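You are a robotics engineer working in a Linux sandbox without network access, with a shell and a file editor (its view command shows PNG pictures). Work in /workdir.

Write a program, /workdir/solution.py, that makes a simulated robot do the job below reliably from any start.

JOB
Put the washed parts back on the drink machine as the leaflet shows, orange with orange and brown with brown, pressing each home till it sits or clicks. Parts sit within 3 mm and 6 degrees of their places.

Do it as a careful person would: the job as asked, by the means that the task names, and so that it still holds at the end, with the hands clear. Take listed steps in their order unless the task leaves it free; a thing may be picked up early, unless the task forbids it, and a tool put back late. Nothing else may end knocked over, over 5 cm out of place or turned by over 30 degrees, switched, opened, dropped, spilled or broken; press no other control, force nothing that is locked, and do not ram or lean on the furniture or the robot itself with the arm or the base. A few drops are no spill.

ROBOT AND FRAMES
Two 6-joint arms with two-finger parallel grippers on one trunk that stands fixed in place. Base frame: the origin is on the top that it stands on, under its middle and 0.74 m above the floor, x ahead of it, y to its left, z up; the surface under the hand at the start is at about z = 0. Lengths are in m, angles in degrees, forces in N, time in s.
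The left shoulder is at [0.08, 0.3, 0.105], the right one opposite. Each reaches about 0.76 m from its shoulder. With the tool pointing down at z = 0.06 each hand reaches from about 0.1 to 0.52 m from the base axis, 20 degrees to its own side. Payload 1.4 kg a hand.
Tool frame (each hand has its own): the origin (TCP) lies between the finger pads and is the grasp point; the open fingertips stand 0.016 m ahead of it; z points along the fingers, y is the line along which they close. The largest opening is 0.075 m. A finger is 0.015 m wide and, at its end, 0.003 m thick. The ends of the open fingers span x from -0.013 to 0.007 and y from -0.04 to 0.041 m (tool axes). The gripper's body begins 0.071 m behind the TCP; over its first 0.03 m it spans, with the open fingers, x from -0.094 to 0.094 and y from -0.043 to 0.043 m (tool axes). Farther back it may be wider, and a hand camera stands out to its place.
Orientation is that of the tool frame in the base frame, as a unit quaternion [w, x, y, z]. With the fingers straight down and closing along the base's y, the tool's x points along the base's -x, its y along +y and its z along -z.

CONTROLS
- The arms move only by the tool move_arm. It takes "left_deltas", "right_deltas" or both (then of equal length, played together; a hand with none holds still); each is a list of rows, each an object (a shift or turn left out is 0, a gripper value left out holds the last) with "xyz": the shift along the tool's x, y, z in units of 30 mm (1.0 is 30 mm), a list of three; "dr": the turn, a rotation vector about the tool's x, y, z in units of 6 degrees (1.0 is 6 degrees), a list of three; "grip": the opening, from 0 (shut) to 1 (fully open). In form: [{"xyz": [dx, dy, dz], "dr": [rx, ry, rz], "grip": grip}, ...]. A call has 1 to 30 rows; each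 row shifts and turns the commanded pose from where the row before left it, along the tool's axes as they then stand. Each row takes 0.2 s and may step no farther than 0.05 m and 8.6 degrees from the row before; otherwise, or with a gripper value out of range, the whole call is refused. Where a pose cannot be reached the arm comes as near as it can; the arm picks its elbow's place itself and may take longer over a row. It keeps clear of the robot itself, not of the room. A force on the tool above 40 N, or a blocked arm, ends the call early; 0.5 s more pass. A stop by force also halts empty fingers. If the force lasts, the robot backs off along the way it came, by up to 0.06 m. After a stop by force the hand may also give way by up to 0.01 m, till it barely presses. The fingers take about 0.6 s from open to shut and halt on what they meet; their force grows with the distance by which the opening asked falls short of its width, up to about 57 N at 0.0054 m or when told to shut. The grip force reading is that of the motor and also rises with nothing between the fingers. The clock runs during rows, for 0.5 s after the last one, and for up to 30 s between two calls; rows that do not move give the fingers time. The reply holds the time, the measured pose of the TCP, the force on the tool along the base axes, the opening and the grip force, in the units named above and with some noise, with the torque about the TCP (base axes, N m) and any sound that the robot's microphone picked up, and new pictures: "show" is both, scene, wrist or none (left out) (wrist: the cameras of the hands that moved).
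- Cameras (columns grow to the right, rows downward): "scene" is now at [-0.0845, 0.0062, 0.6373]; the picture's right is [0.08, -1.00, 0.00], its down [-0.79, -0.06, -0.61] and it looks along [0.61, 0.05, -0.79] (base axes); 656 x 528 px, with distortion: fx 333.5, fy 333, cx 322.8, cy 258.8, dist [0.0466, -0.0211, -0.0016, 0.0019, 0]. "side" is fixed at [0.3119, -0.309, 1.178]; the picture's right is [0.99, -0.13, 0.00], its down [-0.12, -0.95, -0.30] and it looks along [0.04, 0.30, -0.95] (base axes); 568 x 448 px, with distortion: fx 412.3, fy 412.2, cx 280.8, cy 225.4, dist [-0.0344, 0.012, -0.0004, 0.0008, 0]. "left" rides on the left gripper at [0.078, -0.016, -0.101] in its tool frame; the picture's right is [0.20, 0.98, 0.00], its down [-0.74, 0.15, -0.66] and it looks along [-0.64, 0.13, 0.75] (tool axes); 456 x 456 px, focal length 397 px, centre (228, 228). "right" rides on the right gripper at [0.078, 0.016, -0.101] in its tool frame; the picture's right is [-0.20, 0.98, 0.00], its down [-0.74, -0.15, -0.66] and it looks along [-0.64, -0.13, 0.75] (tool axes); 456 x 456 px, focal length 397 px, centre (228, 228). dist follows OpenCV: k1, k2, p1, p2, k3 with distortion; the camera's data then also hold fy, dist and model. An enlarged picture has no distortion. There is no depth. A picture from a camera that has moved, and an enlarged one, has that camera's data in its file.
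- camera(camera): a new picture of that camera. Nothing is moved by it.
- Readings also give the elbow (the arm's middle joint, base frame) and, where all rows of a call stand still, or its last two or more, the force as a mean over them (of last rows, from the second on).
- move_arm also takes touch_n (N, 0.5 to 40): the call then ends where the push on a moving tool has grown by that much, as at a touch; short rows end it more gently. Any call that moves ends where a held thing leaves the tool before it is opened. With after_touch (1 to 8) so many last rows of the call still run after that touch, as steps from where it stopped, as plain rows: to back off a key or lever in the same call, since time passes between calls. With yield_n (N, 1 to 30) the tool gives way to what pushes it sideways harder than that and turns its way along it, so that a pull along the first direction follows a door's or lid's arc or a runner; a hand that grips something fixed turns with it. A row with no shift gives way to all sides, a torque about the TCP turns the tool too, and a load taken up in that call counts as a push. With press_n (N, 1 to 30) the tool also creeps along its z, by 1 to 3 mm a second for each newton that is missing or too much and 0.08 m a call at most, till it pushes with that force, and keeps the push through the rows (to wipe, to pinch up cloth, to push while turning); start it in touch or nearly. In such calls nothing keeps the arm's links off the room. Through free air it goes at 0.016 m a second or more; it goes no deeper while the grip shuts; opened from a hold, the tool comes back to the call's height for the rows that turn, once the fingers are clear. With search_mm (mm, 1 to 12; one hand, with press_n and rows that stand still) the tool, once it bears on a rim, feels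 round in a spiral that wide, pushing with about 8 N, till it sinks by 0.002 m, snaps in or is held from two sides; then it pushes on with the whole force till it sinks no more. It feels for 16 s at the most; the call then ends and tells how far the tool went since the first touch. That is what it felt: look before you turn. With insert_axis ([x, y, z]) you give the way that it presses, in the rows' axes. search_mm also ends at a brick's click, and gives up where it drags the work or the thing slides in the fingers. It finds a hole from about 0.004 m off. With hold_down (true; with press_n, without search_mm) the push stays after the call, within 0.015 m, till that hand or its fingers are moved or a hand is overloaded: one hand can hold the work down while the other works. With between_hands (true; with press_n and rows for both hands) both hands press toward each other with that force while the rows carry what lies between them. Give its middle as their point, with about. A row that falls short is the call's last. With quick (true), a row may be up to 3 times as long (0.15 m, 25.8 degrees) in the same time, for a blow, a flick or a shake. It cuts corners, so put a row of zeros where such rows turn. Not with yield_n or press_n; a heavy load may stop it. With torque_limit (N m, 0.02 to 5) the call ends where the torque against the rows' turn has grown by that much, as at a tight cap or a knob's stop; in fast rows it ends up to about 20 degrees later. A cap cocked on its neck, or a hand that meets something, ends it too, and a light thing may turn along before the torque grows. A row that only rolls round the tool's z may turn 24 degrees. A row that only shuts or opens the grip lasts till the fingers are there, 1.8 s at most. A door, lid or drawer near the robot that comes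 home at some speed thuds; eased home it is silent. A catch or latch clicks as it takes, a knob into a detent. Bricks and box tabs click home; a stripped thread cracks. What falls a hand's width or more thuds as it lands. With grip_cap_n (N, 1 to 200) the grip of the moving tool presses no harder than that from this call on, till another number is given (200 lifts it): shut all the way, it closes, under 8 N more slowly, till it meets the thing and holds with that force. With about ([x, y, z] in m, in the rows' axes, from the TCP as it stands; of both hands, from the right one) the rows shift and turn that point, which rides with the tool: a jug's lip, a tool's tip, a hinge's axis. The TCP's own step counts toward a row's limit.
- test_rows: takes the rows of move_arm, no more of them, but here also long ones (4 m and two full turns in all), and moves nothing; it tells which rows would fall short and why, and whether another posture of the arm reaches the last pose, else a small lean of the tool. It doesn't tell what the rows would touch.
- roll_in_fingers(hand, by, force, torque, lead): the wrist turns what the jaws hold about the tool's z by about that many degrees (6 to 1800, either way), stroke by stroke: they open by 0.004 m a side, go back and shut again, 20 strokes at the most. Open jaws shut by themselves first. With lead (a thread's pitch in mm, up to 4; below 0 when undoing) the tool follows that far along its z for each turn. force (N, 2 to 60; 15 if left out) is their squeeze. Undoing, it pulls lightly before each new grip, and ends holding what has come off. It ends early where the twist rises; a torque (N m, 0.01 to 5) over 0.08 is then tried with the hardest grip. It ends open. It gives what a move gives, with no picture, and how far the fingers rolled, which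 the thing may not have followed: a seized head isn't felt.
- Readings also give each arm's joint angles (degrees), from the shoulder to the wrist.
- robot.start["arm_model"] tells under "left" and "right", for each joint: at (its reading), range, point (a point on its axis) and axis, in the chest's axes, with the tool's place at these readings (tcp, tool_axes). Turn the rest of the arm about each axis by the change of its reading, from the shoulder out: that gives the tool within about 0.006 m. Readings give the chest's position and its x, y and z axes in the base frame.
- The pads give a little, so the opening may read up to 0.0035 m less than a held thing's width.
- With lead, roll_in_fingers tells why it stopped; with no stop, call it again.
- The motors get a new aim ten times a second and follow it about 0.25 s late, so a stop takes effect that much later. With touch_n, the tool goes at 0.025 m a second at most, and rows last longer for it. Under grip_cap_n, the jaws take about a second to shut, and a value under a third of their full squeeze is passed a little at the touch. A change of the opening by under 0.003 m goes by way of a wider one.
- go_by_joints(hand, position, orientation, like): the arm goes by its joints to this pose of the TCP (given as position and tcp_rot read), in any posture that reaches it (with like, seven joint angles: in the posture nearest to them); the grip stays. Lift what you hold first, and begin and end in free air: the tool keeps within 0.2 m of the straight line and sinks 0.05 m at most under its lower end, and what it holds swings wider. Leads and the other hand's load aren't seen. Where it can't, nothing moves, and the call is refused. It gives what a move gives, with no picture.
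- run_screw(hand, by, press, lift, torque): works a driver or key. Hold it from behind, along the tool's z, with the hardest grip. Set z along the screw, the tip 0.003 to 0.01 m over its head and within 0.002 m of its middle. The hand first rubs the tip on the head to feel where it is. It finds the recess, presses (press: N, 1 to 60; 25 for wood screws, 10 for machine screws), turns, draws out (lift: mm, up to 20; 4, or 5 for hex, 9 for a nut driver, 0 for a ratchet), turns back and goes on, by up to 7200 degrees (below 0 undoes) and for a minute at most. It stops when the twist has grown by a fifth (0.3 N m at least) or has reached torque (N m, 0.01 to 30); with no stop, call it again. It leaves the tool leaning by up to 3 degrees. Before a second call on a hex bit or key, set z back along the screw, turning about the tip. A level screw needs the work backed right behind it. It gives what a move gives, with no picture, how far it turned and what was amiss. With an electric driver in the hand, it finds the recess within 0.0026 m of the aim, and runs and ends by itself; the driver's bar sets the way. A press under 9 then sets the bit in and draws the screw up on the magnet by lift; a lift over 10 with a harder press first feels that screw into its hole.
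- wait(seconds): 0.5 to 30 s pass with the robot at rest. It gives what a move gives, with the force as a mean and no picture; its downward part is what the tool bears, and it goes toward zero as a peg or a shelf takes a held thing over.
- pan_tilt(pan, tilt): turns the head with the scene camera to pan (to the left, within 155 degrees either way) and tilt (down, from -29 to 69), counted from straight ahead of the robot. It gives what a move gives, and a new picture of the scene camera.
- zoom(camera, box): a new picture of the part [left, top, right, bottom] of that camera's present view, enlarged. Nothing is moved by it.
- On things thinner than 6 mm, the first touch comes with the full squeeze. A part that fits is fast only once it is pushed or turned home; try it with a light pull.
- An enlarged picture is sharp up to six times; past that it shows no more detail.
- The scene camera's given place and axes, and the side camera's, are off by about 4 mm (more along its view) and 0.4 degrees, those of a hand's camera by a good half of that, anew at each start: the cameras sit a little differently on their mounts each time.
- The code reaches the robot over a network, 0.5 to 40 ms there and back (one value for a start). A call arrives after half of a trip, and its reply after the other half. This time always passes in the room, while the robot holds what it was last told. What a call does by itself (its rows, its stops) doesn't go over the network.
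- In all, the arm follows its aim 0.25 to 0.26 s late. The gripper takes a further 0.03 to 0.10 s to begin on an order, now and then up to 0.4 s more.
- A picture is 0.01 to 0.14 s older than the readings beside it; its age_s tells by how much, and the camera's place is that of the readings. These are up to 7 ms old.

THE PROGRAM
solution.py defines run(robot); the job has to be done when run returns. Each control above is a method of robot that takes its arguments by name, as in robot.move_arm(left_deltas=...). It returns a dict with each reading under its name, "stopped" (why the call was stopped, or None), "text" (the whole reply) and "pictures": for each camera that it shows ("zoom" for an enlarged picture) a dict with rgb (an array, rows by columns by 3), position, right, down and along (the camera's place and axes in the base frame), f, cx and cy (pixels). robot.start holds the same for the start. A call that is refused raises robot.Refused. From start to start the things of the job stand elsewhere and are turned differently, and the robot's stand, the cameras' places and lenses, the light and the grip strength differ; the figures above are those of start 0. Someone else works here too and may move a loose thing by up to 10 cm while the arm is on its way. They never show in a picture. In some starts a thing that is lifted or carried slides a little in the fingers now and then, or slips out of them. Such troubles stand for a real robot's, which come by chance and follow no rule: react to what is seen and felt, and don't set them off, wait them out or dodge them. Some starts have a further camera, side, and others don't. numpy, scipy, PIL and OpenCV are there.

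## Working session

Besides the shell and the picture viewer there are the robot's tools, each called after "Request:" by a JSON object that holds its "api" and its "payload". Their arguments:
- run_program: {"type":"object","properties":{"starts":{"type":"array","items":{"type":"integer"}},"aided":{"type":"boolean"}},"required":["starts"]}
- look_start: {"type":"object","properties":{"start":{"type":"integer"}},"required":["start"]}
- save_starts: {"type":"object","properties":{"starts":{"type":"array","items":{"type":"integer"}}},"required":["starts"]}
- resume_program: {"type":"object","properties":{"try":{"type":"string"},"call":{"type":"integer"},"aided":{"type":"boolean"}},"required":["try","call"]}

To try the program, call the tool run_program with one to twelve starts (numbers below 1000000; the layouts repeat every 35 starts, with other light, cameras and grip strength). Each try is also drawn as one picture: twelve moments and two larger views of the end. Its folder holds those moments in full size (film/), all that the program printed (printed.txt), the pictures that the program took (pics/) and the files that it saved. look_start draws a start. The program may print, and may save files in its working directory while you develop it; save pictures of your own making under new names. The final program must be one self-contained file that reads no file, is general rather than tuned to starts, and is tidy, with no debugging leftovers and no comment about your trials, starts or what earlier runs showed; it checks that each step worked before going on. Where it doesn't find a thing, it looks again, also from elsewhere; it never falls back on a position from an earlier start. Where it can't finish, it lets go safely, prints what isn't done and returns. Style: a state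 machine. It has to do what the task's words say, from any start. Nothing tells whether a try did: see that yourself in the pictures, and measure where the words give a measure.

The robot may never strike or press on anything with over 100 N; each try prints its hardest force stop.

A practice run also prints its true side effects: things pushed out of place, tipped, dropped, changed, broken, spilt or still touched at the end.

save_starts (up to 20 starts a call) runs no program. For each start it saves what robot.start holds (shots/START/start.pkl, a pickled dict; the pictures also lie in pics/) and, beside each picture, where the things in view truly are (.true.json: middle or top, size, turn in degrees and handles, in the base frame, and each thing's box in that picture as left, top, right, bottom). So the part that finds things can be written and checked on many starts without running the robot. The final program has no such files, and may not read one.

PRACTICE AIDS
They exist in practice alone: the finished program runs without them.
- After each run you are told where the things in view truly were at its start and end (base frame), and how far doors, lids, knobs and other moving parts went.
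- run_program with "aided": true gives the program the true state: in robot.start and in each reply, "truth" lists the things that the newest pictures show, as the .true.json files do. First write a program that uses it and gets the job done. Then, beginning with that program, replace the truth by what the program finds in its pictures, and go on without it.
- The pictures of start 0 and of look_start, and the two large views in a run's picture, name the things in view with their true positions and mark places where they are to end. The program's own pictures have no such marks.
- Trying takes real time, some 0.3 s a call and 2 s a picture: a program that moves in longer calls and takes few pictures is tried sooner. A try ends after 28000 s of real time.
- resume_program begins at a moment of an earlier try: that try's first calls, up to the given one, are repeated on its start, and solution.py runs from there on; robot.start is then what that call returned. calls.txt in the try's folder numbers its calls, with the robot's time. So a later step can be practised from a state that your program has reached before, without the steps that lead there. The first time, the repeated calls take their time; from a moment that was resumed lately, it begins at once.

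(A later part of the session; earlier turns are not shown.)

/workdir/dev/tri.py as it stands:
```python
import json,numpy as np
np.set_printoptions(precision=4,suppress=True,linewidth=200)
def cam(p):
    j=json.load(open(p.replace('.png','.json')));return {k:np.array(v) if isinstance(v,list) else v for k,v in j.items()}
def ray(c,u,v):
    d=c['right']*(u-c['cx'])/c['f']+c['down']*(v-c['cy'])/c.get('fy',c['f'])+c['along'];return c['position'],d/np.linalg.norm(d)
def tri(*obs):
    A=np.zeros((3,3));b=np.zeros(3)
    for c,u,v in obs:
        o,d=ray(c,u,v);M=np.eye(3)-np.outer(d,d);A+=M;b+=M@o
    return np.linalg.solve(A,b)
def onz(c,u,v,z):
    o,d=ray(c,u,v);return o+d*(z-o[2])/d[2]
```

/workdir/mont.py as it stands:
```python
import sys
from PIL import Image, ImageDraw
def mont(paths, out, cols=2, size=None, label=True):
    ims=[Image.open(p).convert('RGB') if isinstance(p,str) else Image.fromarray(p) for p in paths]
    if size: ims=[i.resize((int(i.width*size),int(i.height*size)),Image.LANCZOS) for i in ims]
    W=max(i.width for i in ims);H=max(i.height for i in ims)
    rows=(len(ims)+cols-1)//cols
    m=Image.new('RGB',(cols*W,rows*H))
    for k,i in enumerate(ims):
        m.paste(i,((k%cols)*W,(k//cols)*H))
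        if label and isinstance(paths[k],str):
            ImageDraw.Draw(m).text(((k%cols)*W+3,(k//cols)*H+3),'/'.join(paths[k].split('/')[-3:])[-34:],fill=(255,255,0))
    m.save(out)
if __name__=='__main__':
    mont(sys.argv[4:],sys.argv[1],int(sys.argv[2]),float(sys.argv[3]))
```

```bash
cd /workdir; d=runs/005_start0; grep -o "left hand out of reach.*" $d/log.txt | cut -c1-260; python3 mont.py pics/a.png 3 1 $d/pics/0{34,35,37,38,39,40}_left.png; python3 mont.py pics/b.png 3 1 $d/pics/0{51,53,54,55,57,58}_right.png; python3 mont.py pics/c.png 3 .8 $d/pics/0{15,16,17,18,19,20,21,22,24}_zoom.png
```

```text
left hand out of reach, approached as far as the arm can: row 4 (row 4: the arm would meet the robot's body; short by 0.011 m and 5.0 degrees) left joints allow a turn about the tool's z of: [0.0, -60.0]
left hand out of reach, approached as far as the arm can: row 5 (row 5: joint 4 at its end (1 is at the shoulder); short by 0.007 m and 2.0 degrees) left joints allow a turn about the tool's z of: [30.0, -30.0]
```

View /workdir/pics/a.png

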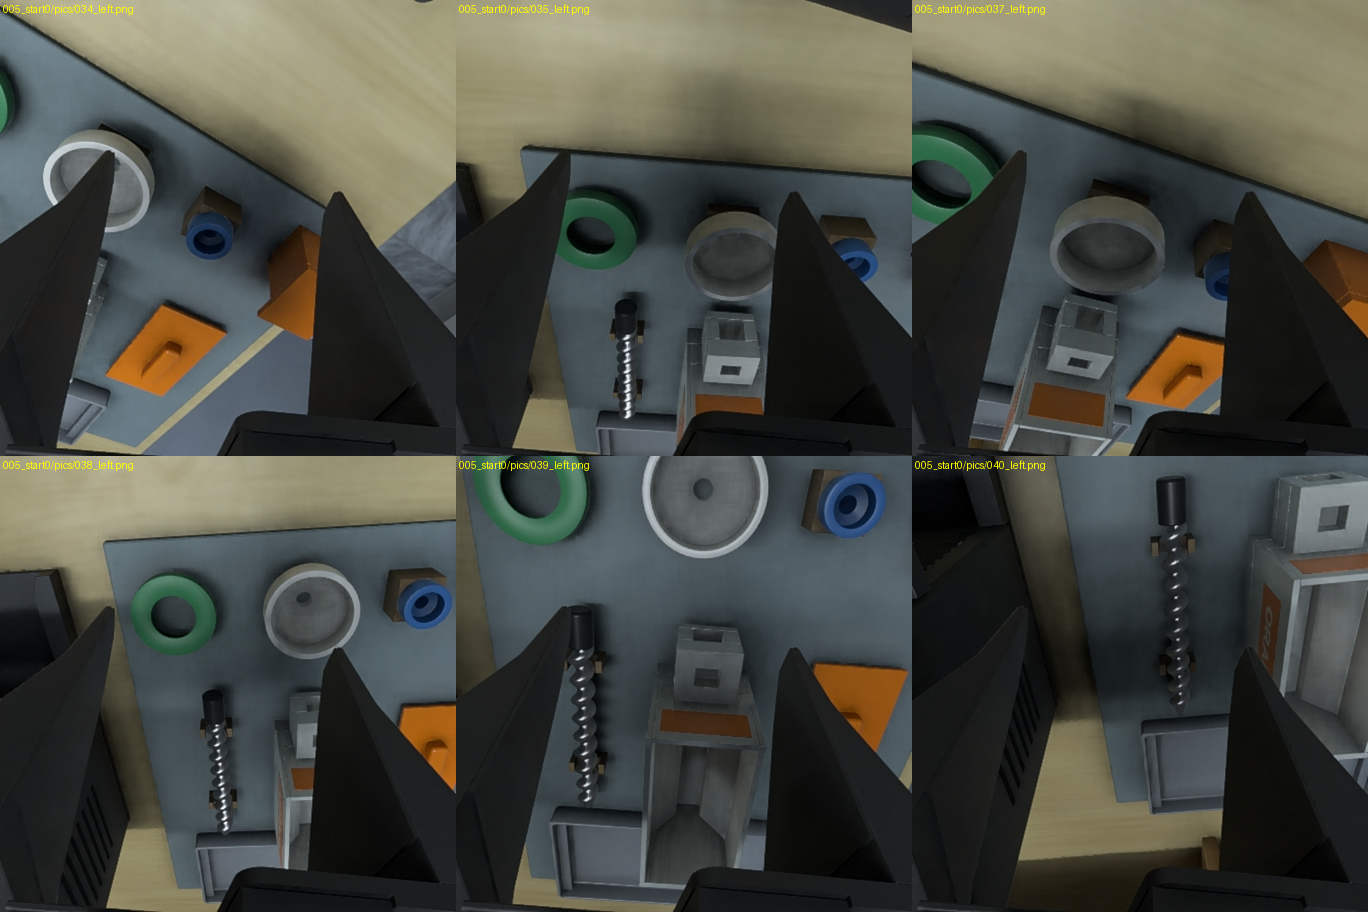

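View /workdir/pics/b.png

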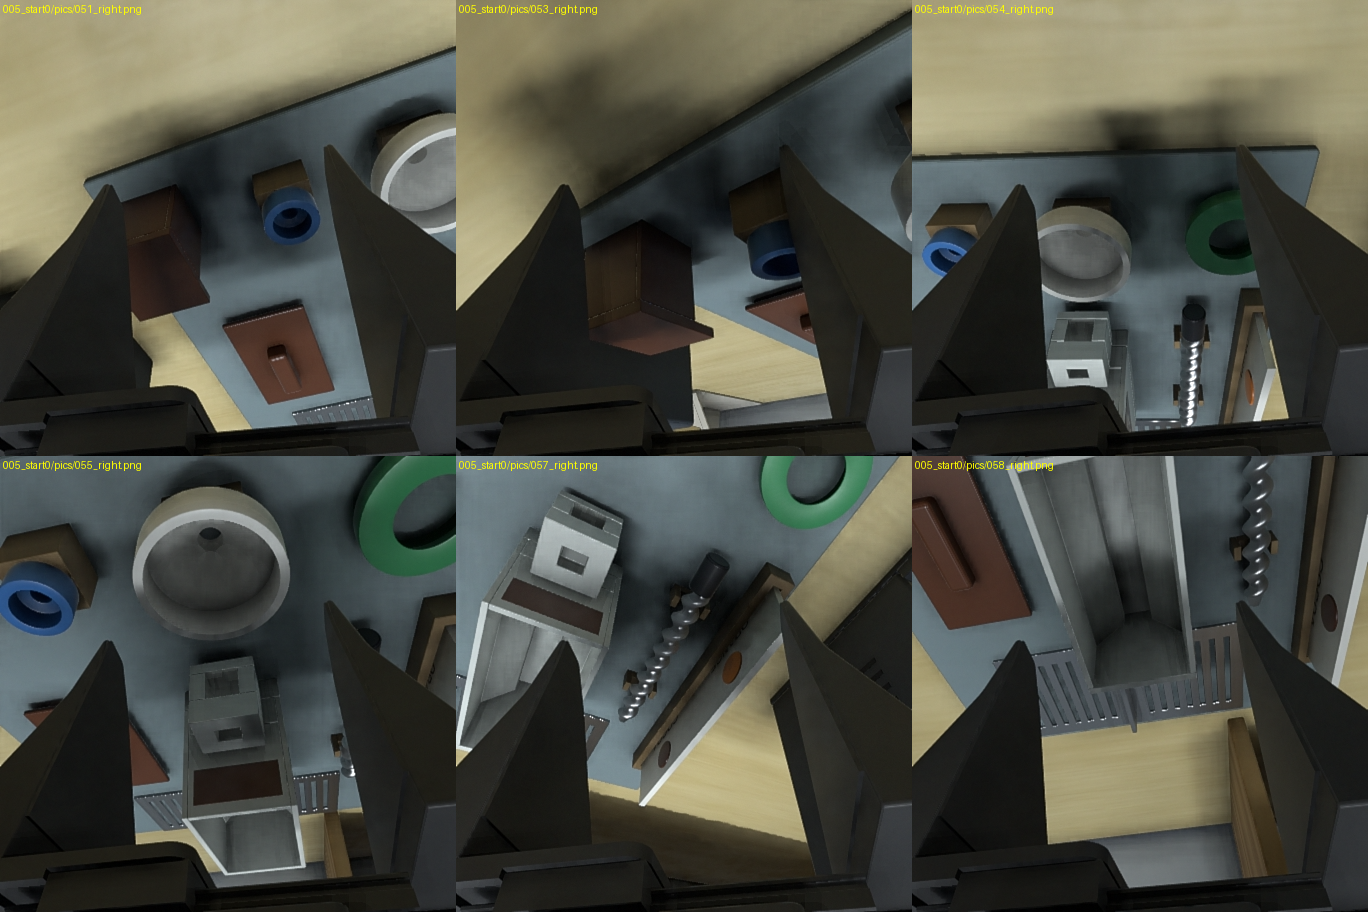

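View /workdir/pics/c.png

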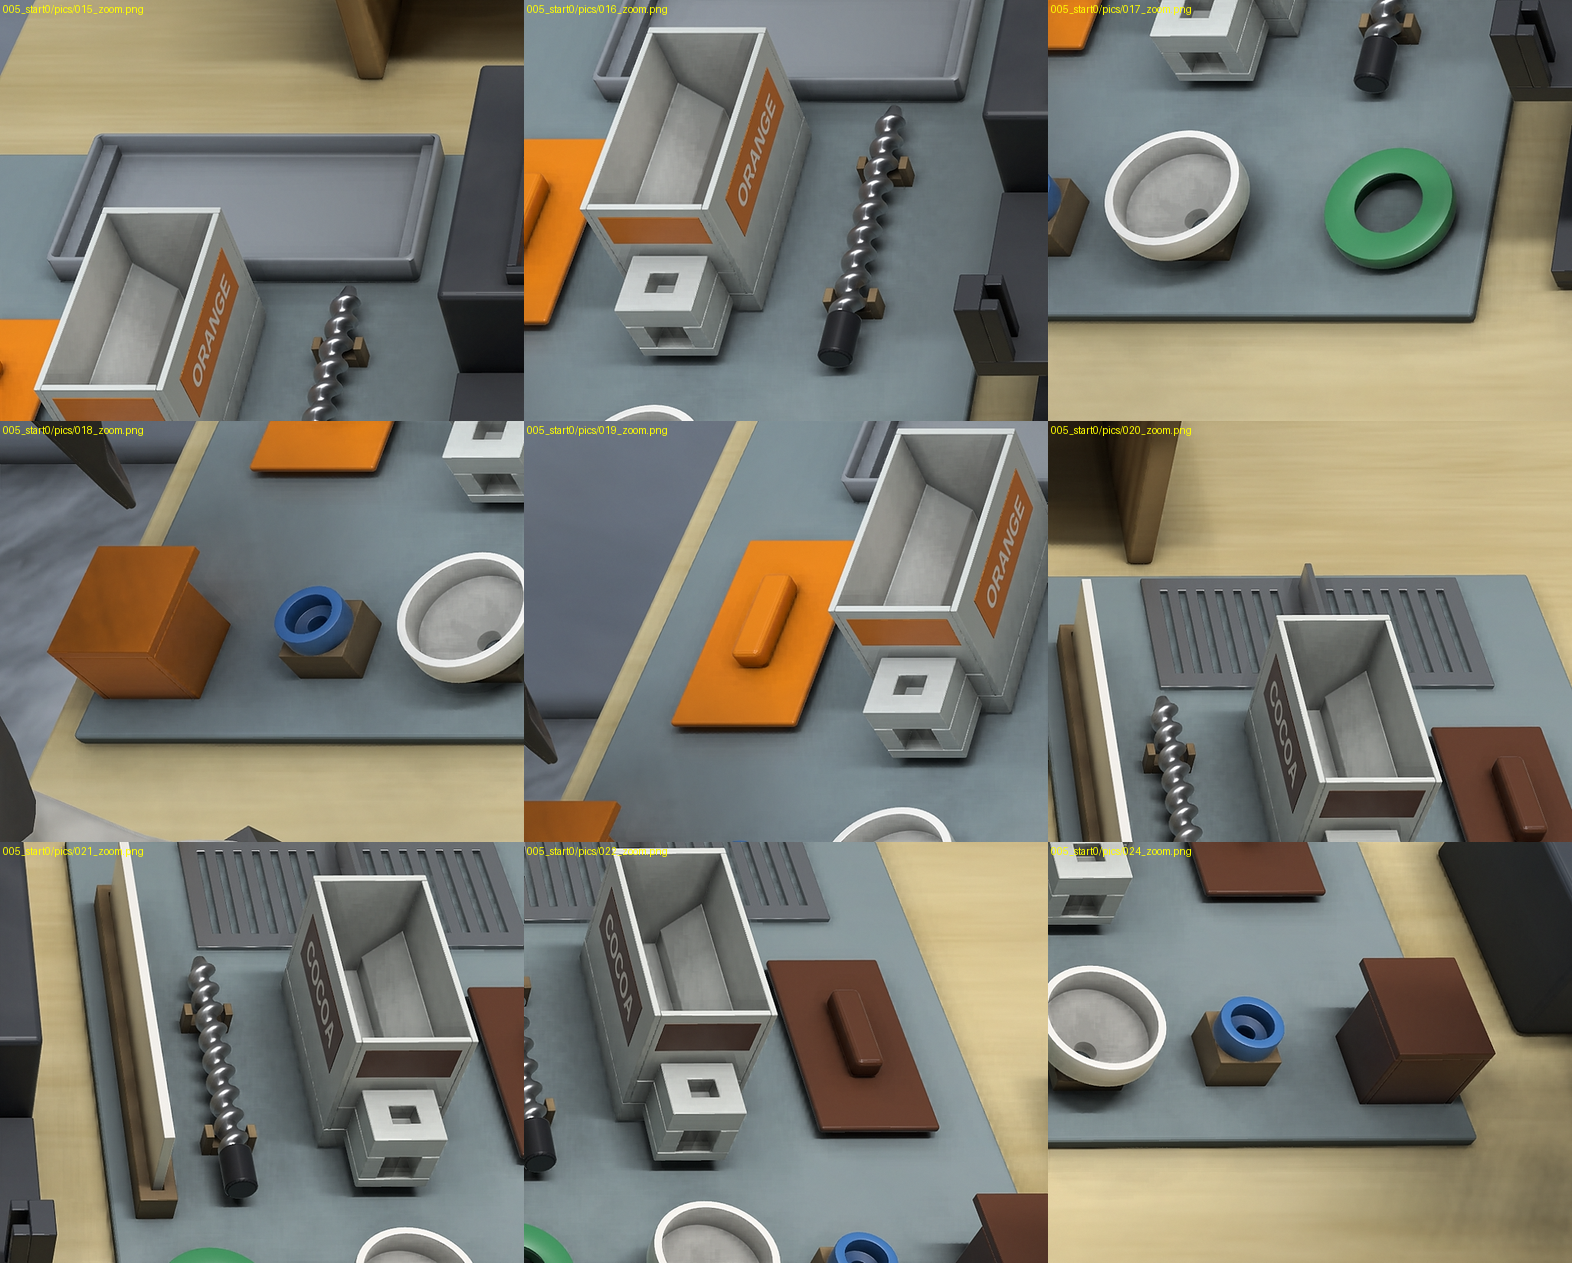

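```bash
cd /workdir; d=runs/005_start0; python3 mont.py pics/a.png 2 1 $d/pics/0{09,11,13,14}_zoom.png;  python3 mont.py pics/b.png 3 1 $d/pics/0{27,28,29,30,31,32}_zoom.png
```

```text
(no output)
```

View /workdir/pics/a.png

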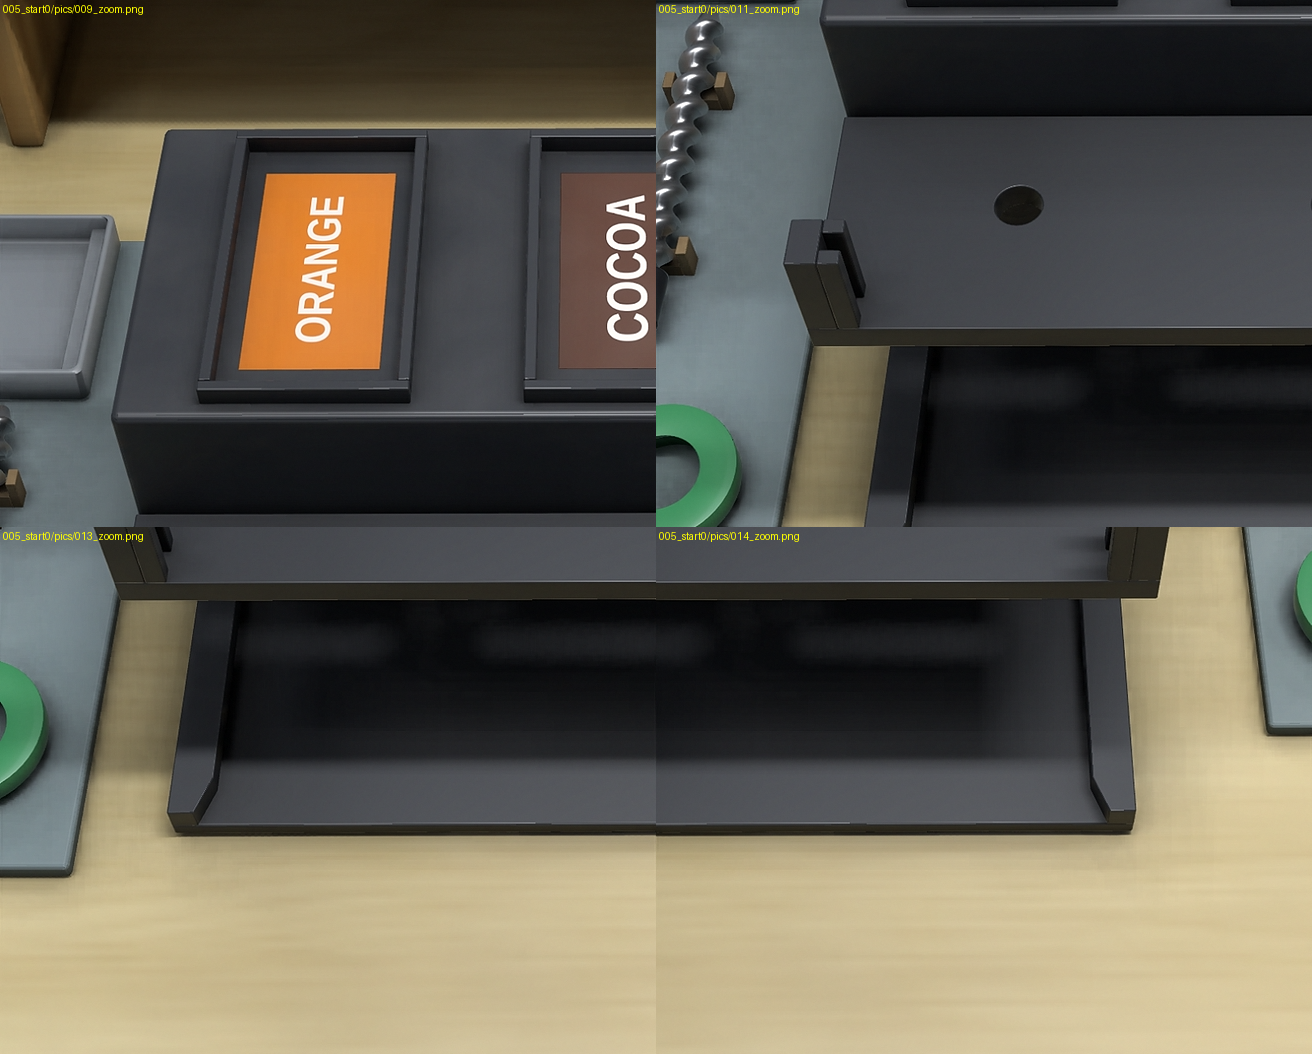

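View /workdir/pics/b.png

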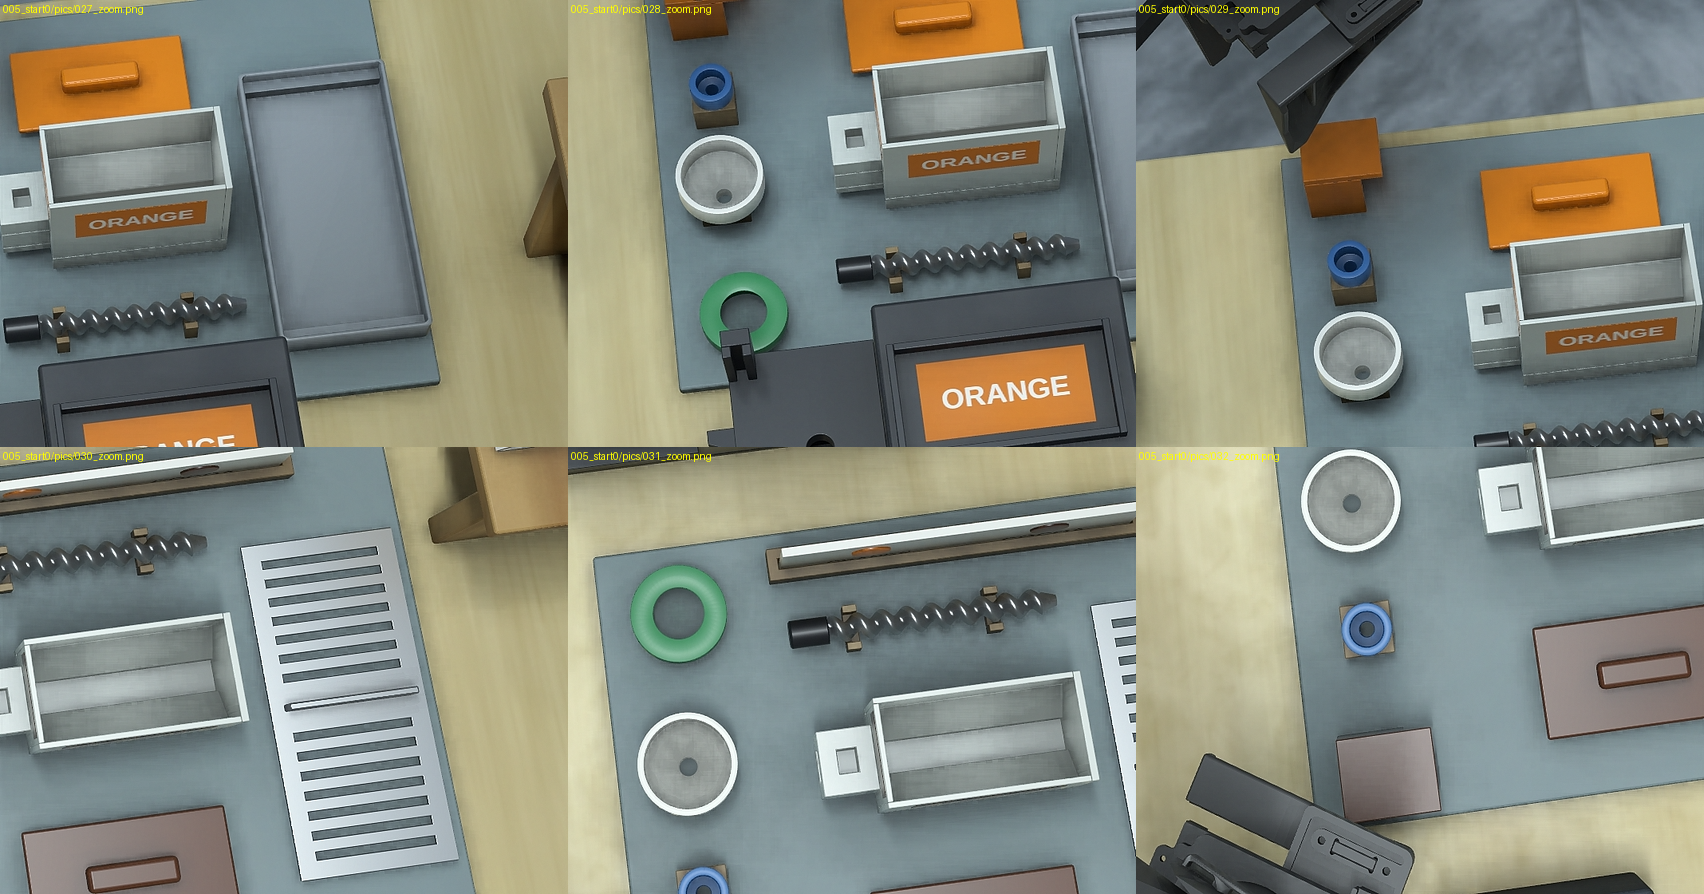

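```bash
cd /workdir
python3 - <<'EOF'
import sys;sys.path.insert(0,'dev')
from tri import *
np.set_printoptions(precision=1)
P='runs/005_start0/pics/'
C=lambda n:cam(P+f'{n:03d}_zoom.png')
def show(name,n,z,pts,o=(0,0),off=(0,0),sc=1):
    print(name,*[ (onz(C(n),(u-off[0])/sc,(v-off[1])/sc,z)[:2]-np.array(o))*1e3 for u,v in pts])
M=(.294,.0425)
show('top',9,.171,[(112,415),(166,130)],M)
show('rim',9,.177,[(198,388),(410,388),(238,135),(427,135),(211,380),(399,380),(249,138),(415,138)],M)
show('label',9,.171,[(238,369),(380,369),(396,173),(267,173)],M)
show('shelf',11,.124,[(845,117),(808,328),(994,205),(1044,205),(1019,185),(1019,226),(838,328),(860,328)],M,(656,0))
show('post',11,.159,[(791,220),(783,263),(816,263),(841,263),(842,252),(822,252),(824,231),(847,231),(847,220)],M,(656,0))
show('shelfbot',11,.114,[(815,346)],M,(656,0))
show('rail',13,.016,[(167,811),(194,811),(213,777),(233,602),(197,602)],M,(0,527))
show('base',13,.006,[(199,825),(172,825)],M,(0,527))
show('base0',13,.0,[(174,834)],M,(0,527))
s=.8
o=(.386,.315)
show('can top',16,.088,[(581,208),(712,208),(765,29),(651,29)],o,(524,0),s)
show('can spout',16,.048,[(613,312),(703,312),(722,256),(634,256),(643,293),(673,293),(680,273),(652,273)],o,(524,0),s)
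show('can bot',16,.008,[(762,311),(810,130)],o,(524,0),s)
o=(.391,.412)
show('lid',19,.017,[(672,724),(797,724),(752,541)],o,(524,421),s)
show('lid h',19,.029,[(734,655),(765,655),(796,575),(767,575)],o,(524,421),s)
o=(.248,.446)
show('chute',18,.051,[(47,651),(153,651),(195,547),(98,547)],o,(0,421),s)
show('chuteb',18,.008,[(108,698),(201,698),(230,625)],o,(0,421),s)
o=(.246,.373)
show('stand',18,.026,[(278,655),(346,655),(368,600)],o,(0,421),s)
show('standb',18,.008,[(298,678),(361,678),(381,624)],o,(0,421),s)
o=(.386,.315)
show('matL',18,.008,[(75,737)],o,(0,421),s);show('matL',17,.008,[(1476,316)],o,(1048,0),s);show('matL',15,.008,[(20,155)],o,(0,0),s)
show('matLs',27,.008,[(440,382)],o);show('matLs',28,.008,[(681,391)],o,(568,0));show('matLs',29,.008,[(1281,160)],o,(1136,0))
o=(.438,-.253)
show('matR',24,.008,[(1476,1137)],o,(1048,842),s);show('matR',20,.008,[(1527,575)],o,(1048,421),s);show('matRs',31,.008,[(593,559)],o,(568,447))
show('can s',31,.088,[(872,701),(889,811),(1099,779),(1079,672)],o,(568,447))
show('spout s',31,.048,[(815,731),(824,798),(873,791),(835,750),(857,747),(861,773),(839,776)],o,(568,447))
o=(.437,-.18)
show('aug',31,.023,[(790,635),(829,631),(1056,600),(1043,602),(790,619),(793,650)],o,(568,447))
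show('augst',31,.023,[(841,607),(855,605),(857,615),(848,652),(862,650),(846,641),(983,589),(996,587),(989,605),(1003,603)],o,(568,447))
o=(.462,-.139)
show('pst',31,.02,[(766,551),(771,583),(776,562),(778,569)],o,(568,447))
o=(.578,-.274)
show('gr',30,.011,[(241,548),(391,528),(459,859),(303,881),(261,561),(263,570),(377,546),(265,580),(282,675),(284,683),(293,733),(316,861)],o,(0,447))
show('fin',30,.029,[(291,703),(291,710),(418,687),(419,693)],o,(0,447))
o=(.3,-.383)
show('chute s',32,.051,[(1336,740),(1347,823),(1441,810),(1430,728)],o,(1136,447))
o=(.443,-.35)
show('lid s',32,.017,[(1533,630),(1549,739)],o,(1136,447));show('lid h',32,.029,[(1596,662),(1600,689),(1691,677),(1688,651)],o,(1136,447))
o=(.298,-.31)
show('noz',32,.041,[(1341,629),(1393,629),(1350,629),(1384,629),(1358,629),(1376,629)],o,(1136,447))
o=(.298,-.243)
show('fun',32,.046,[(1301,500),(1401,500),(1307,500),(1395,500),(1342,503),(1361,503)],o,(1136,447))
o=(.302,-.16)
show('trap',31,.02,[(631,613),(727,613),(653,613),(705,613)],o,(568,447))
o=(.526,.306)
show('pan',27,.026,[(238,73),(383,60),(430,320),(277,338)],o)
show('pan',15,.026,[(47,259),(420,259),(440,134),(95,134)],o,(0,0),s)
show('ledge',15,.02,[(106,144),(121,144),(413,144),(428,144)],o,(0,0),s)
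EOF
```

```text
top [ 37.1 108.5] [171.3 109.6]
rim [43.  81.6] [43.1 15.8] [161.6  82.3] [161.7  16.8] [46.4 78. ] [46.5 19.4] [160.   78.3] [160.1  20.8]
label [56.7 71.5] [56.7 26.5] [148.9  27.2] [148.8  71.7]
shelf [ 35.4 109.1] [-47.2 108.6] [-0.6 56.4] [-0.6 40.5] [ 7.3 49.1] [-8.9 47.7] [-47.2  99.5] [-47.2  92.8]
post [-31.9 109.1] [-47.3 109. ] [-47.3  99.4] [-47.3  92.2] [-43.4  92.4] [-43.4  98.3] [-35.9  98.8] [-35.9  92. ] [-31.9  92.6]
shelfbot [-47.3 108.4]
rail [-69.6 108.7] [-69.6  99.5] [-56.9  94.6] [13.8 96. ] [ 13.8 109.2]
base [-69.9  99.4] [-69.9 108.7]
base0 [-70.4 108.9]
can top [-36.3  30.9] [-36.3 -26.4] [ 73.1 -24. ] [73.1 30.7]
can spout [-63.9  23.7] [-63.9 -16.5] [-32.7 -17.2] [-32.8  23.2] [-53.5  13.2] [-53.5  -0.3] [-42.4  -0.5] [-42.4  12.3]
can bot [-35.7 -24.2] [ 78.7 -22.3]
lid [-53.3  31.5] [-53.3 -26.8] [59.3 31.9]
lid h [-22.1   8. ] [-22.1  -6.6] [26.9 -5.7] [26.9  8.6]
chute [-23.   23.1] [-22.9 -19.9] [ 26.2 -17.9] [26.1 23.3]
chuteb [-22.6  21.6] [-22.5 -18.1] [ 12.5 -17.4]
stand [-9.6 17.8] [ -9.5 -10.9] [ 16.9 -11.7]
standb [-11.1  16.8] [-11.1 -10.3] [ 15.1 -10.7]
matL [-178.4  158.9]
matL [-178.8 -133. ]
matL [195. 141.]
matLs [ 196.1 -129.5]
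matLs [-173.7 -128.1]
matLs [-172.8  163.5]
matR [-173.5 -158.9]
matR [ 200.  -159.1]
matRs [-174.2  135.4]
can s [-34.3  29.6] [-34.  -26.4] [ 76.2 -24.6] [75.8 30.5]
spout s [-63.9  21. ] [-64.1 -14.2] [-37.6 -14. ] [-54.6   9.8] [-42.7   9.8] [-42.5  -3.9] [-54.5  -4. ]
aug [-67.9   3.5] [-46.    2.9] [83.2  3.6] [75.7  3.4] [-66.7  12.3] [-67.4  -5. ]
augst [-37.3  15.2] [-29.4  15.3] [-29.1   9.7] [-37.1 -10. ] [-29.2  -9.9] [-37.3  -3.8] [43.5 14.9] [50.9 15.1] [45.3  5.6] [53.3  5.7]
pst [-99.8  11.4] [-99.4  -7. ] [-95.    4.4] [-94.4   0.4]
gr [-36.5  93. ] [50.7 93.2] [ 50.7 -88.6] [-35.9 -88.8] [-26.6  84.3] [-26.4  79.2] [40.7 84.2] [-26.3  73.5] [-26.7  20.4] [-26.4  15.9] [-26.5 -11.4] [-26.9 -79.6]
fin [-28.3   4.1] [-29.    0.4] [42.8  3.5] [42.6  0.3]
chute s [-19.   23.1] [-18.3 -17.6] [ 30.7 -17.7] [30.5 22.6]
lid s [-49.4  30.8] [-49.2 -25.7]
lid h [-19.1  10.3] [-19.1  -3.6] [30.3 -3.8] [31.   9.5]
noz [-7.8  4.7] [19.7  1.1] [-3.1  4.1] [15.   1.7] [1.2 3.5] [10.7  2.3]
fun [-21.1   6.7] [32.7 -0.2] [-17.9   6.3] [29.5  0.2] [0.8 2.3] [11.  1.]
trap [-19.9   7.5] [33.7  0.5] [-7.6  5.9] [21.5  2.1]
pan [-39.1 102.6] [ 55.3 100.1] [ 53.2 -86.1] [-42.7 -86. ]
pan [-41.7  98.9] [-41.5 -94.7] [ 52.9 -91. ] [ 52.7 100.6]
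ledge [51.1 96.1] [51.1 87.8] [ 51.3 -75. ] [ 51.3 -83.4]
```

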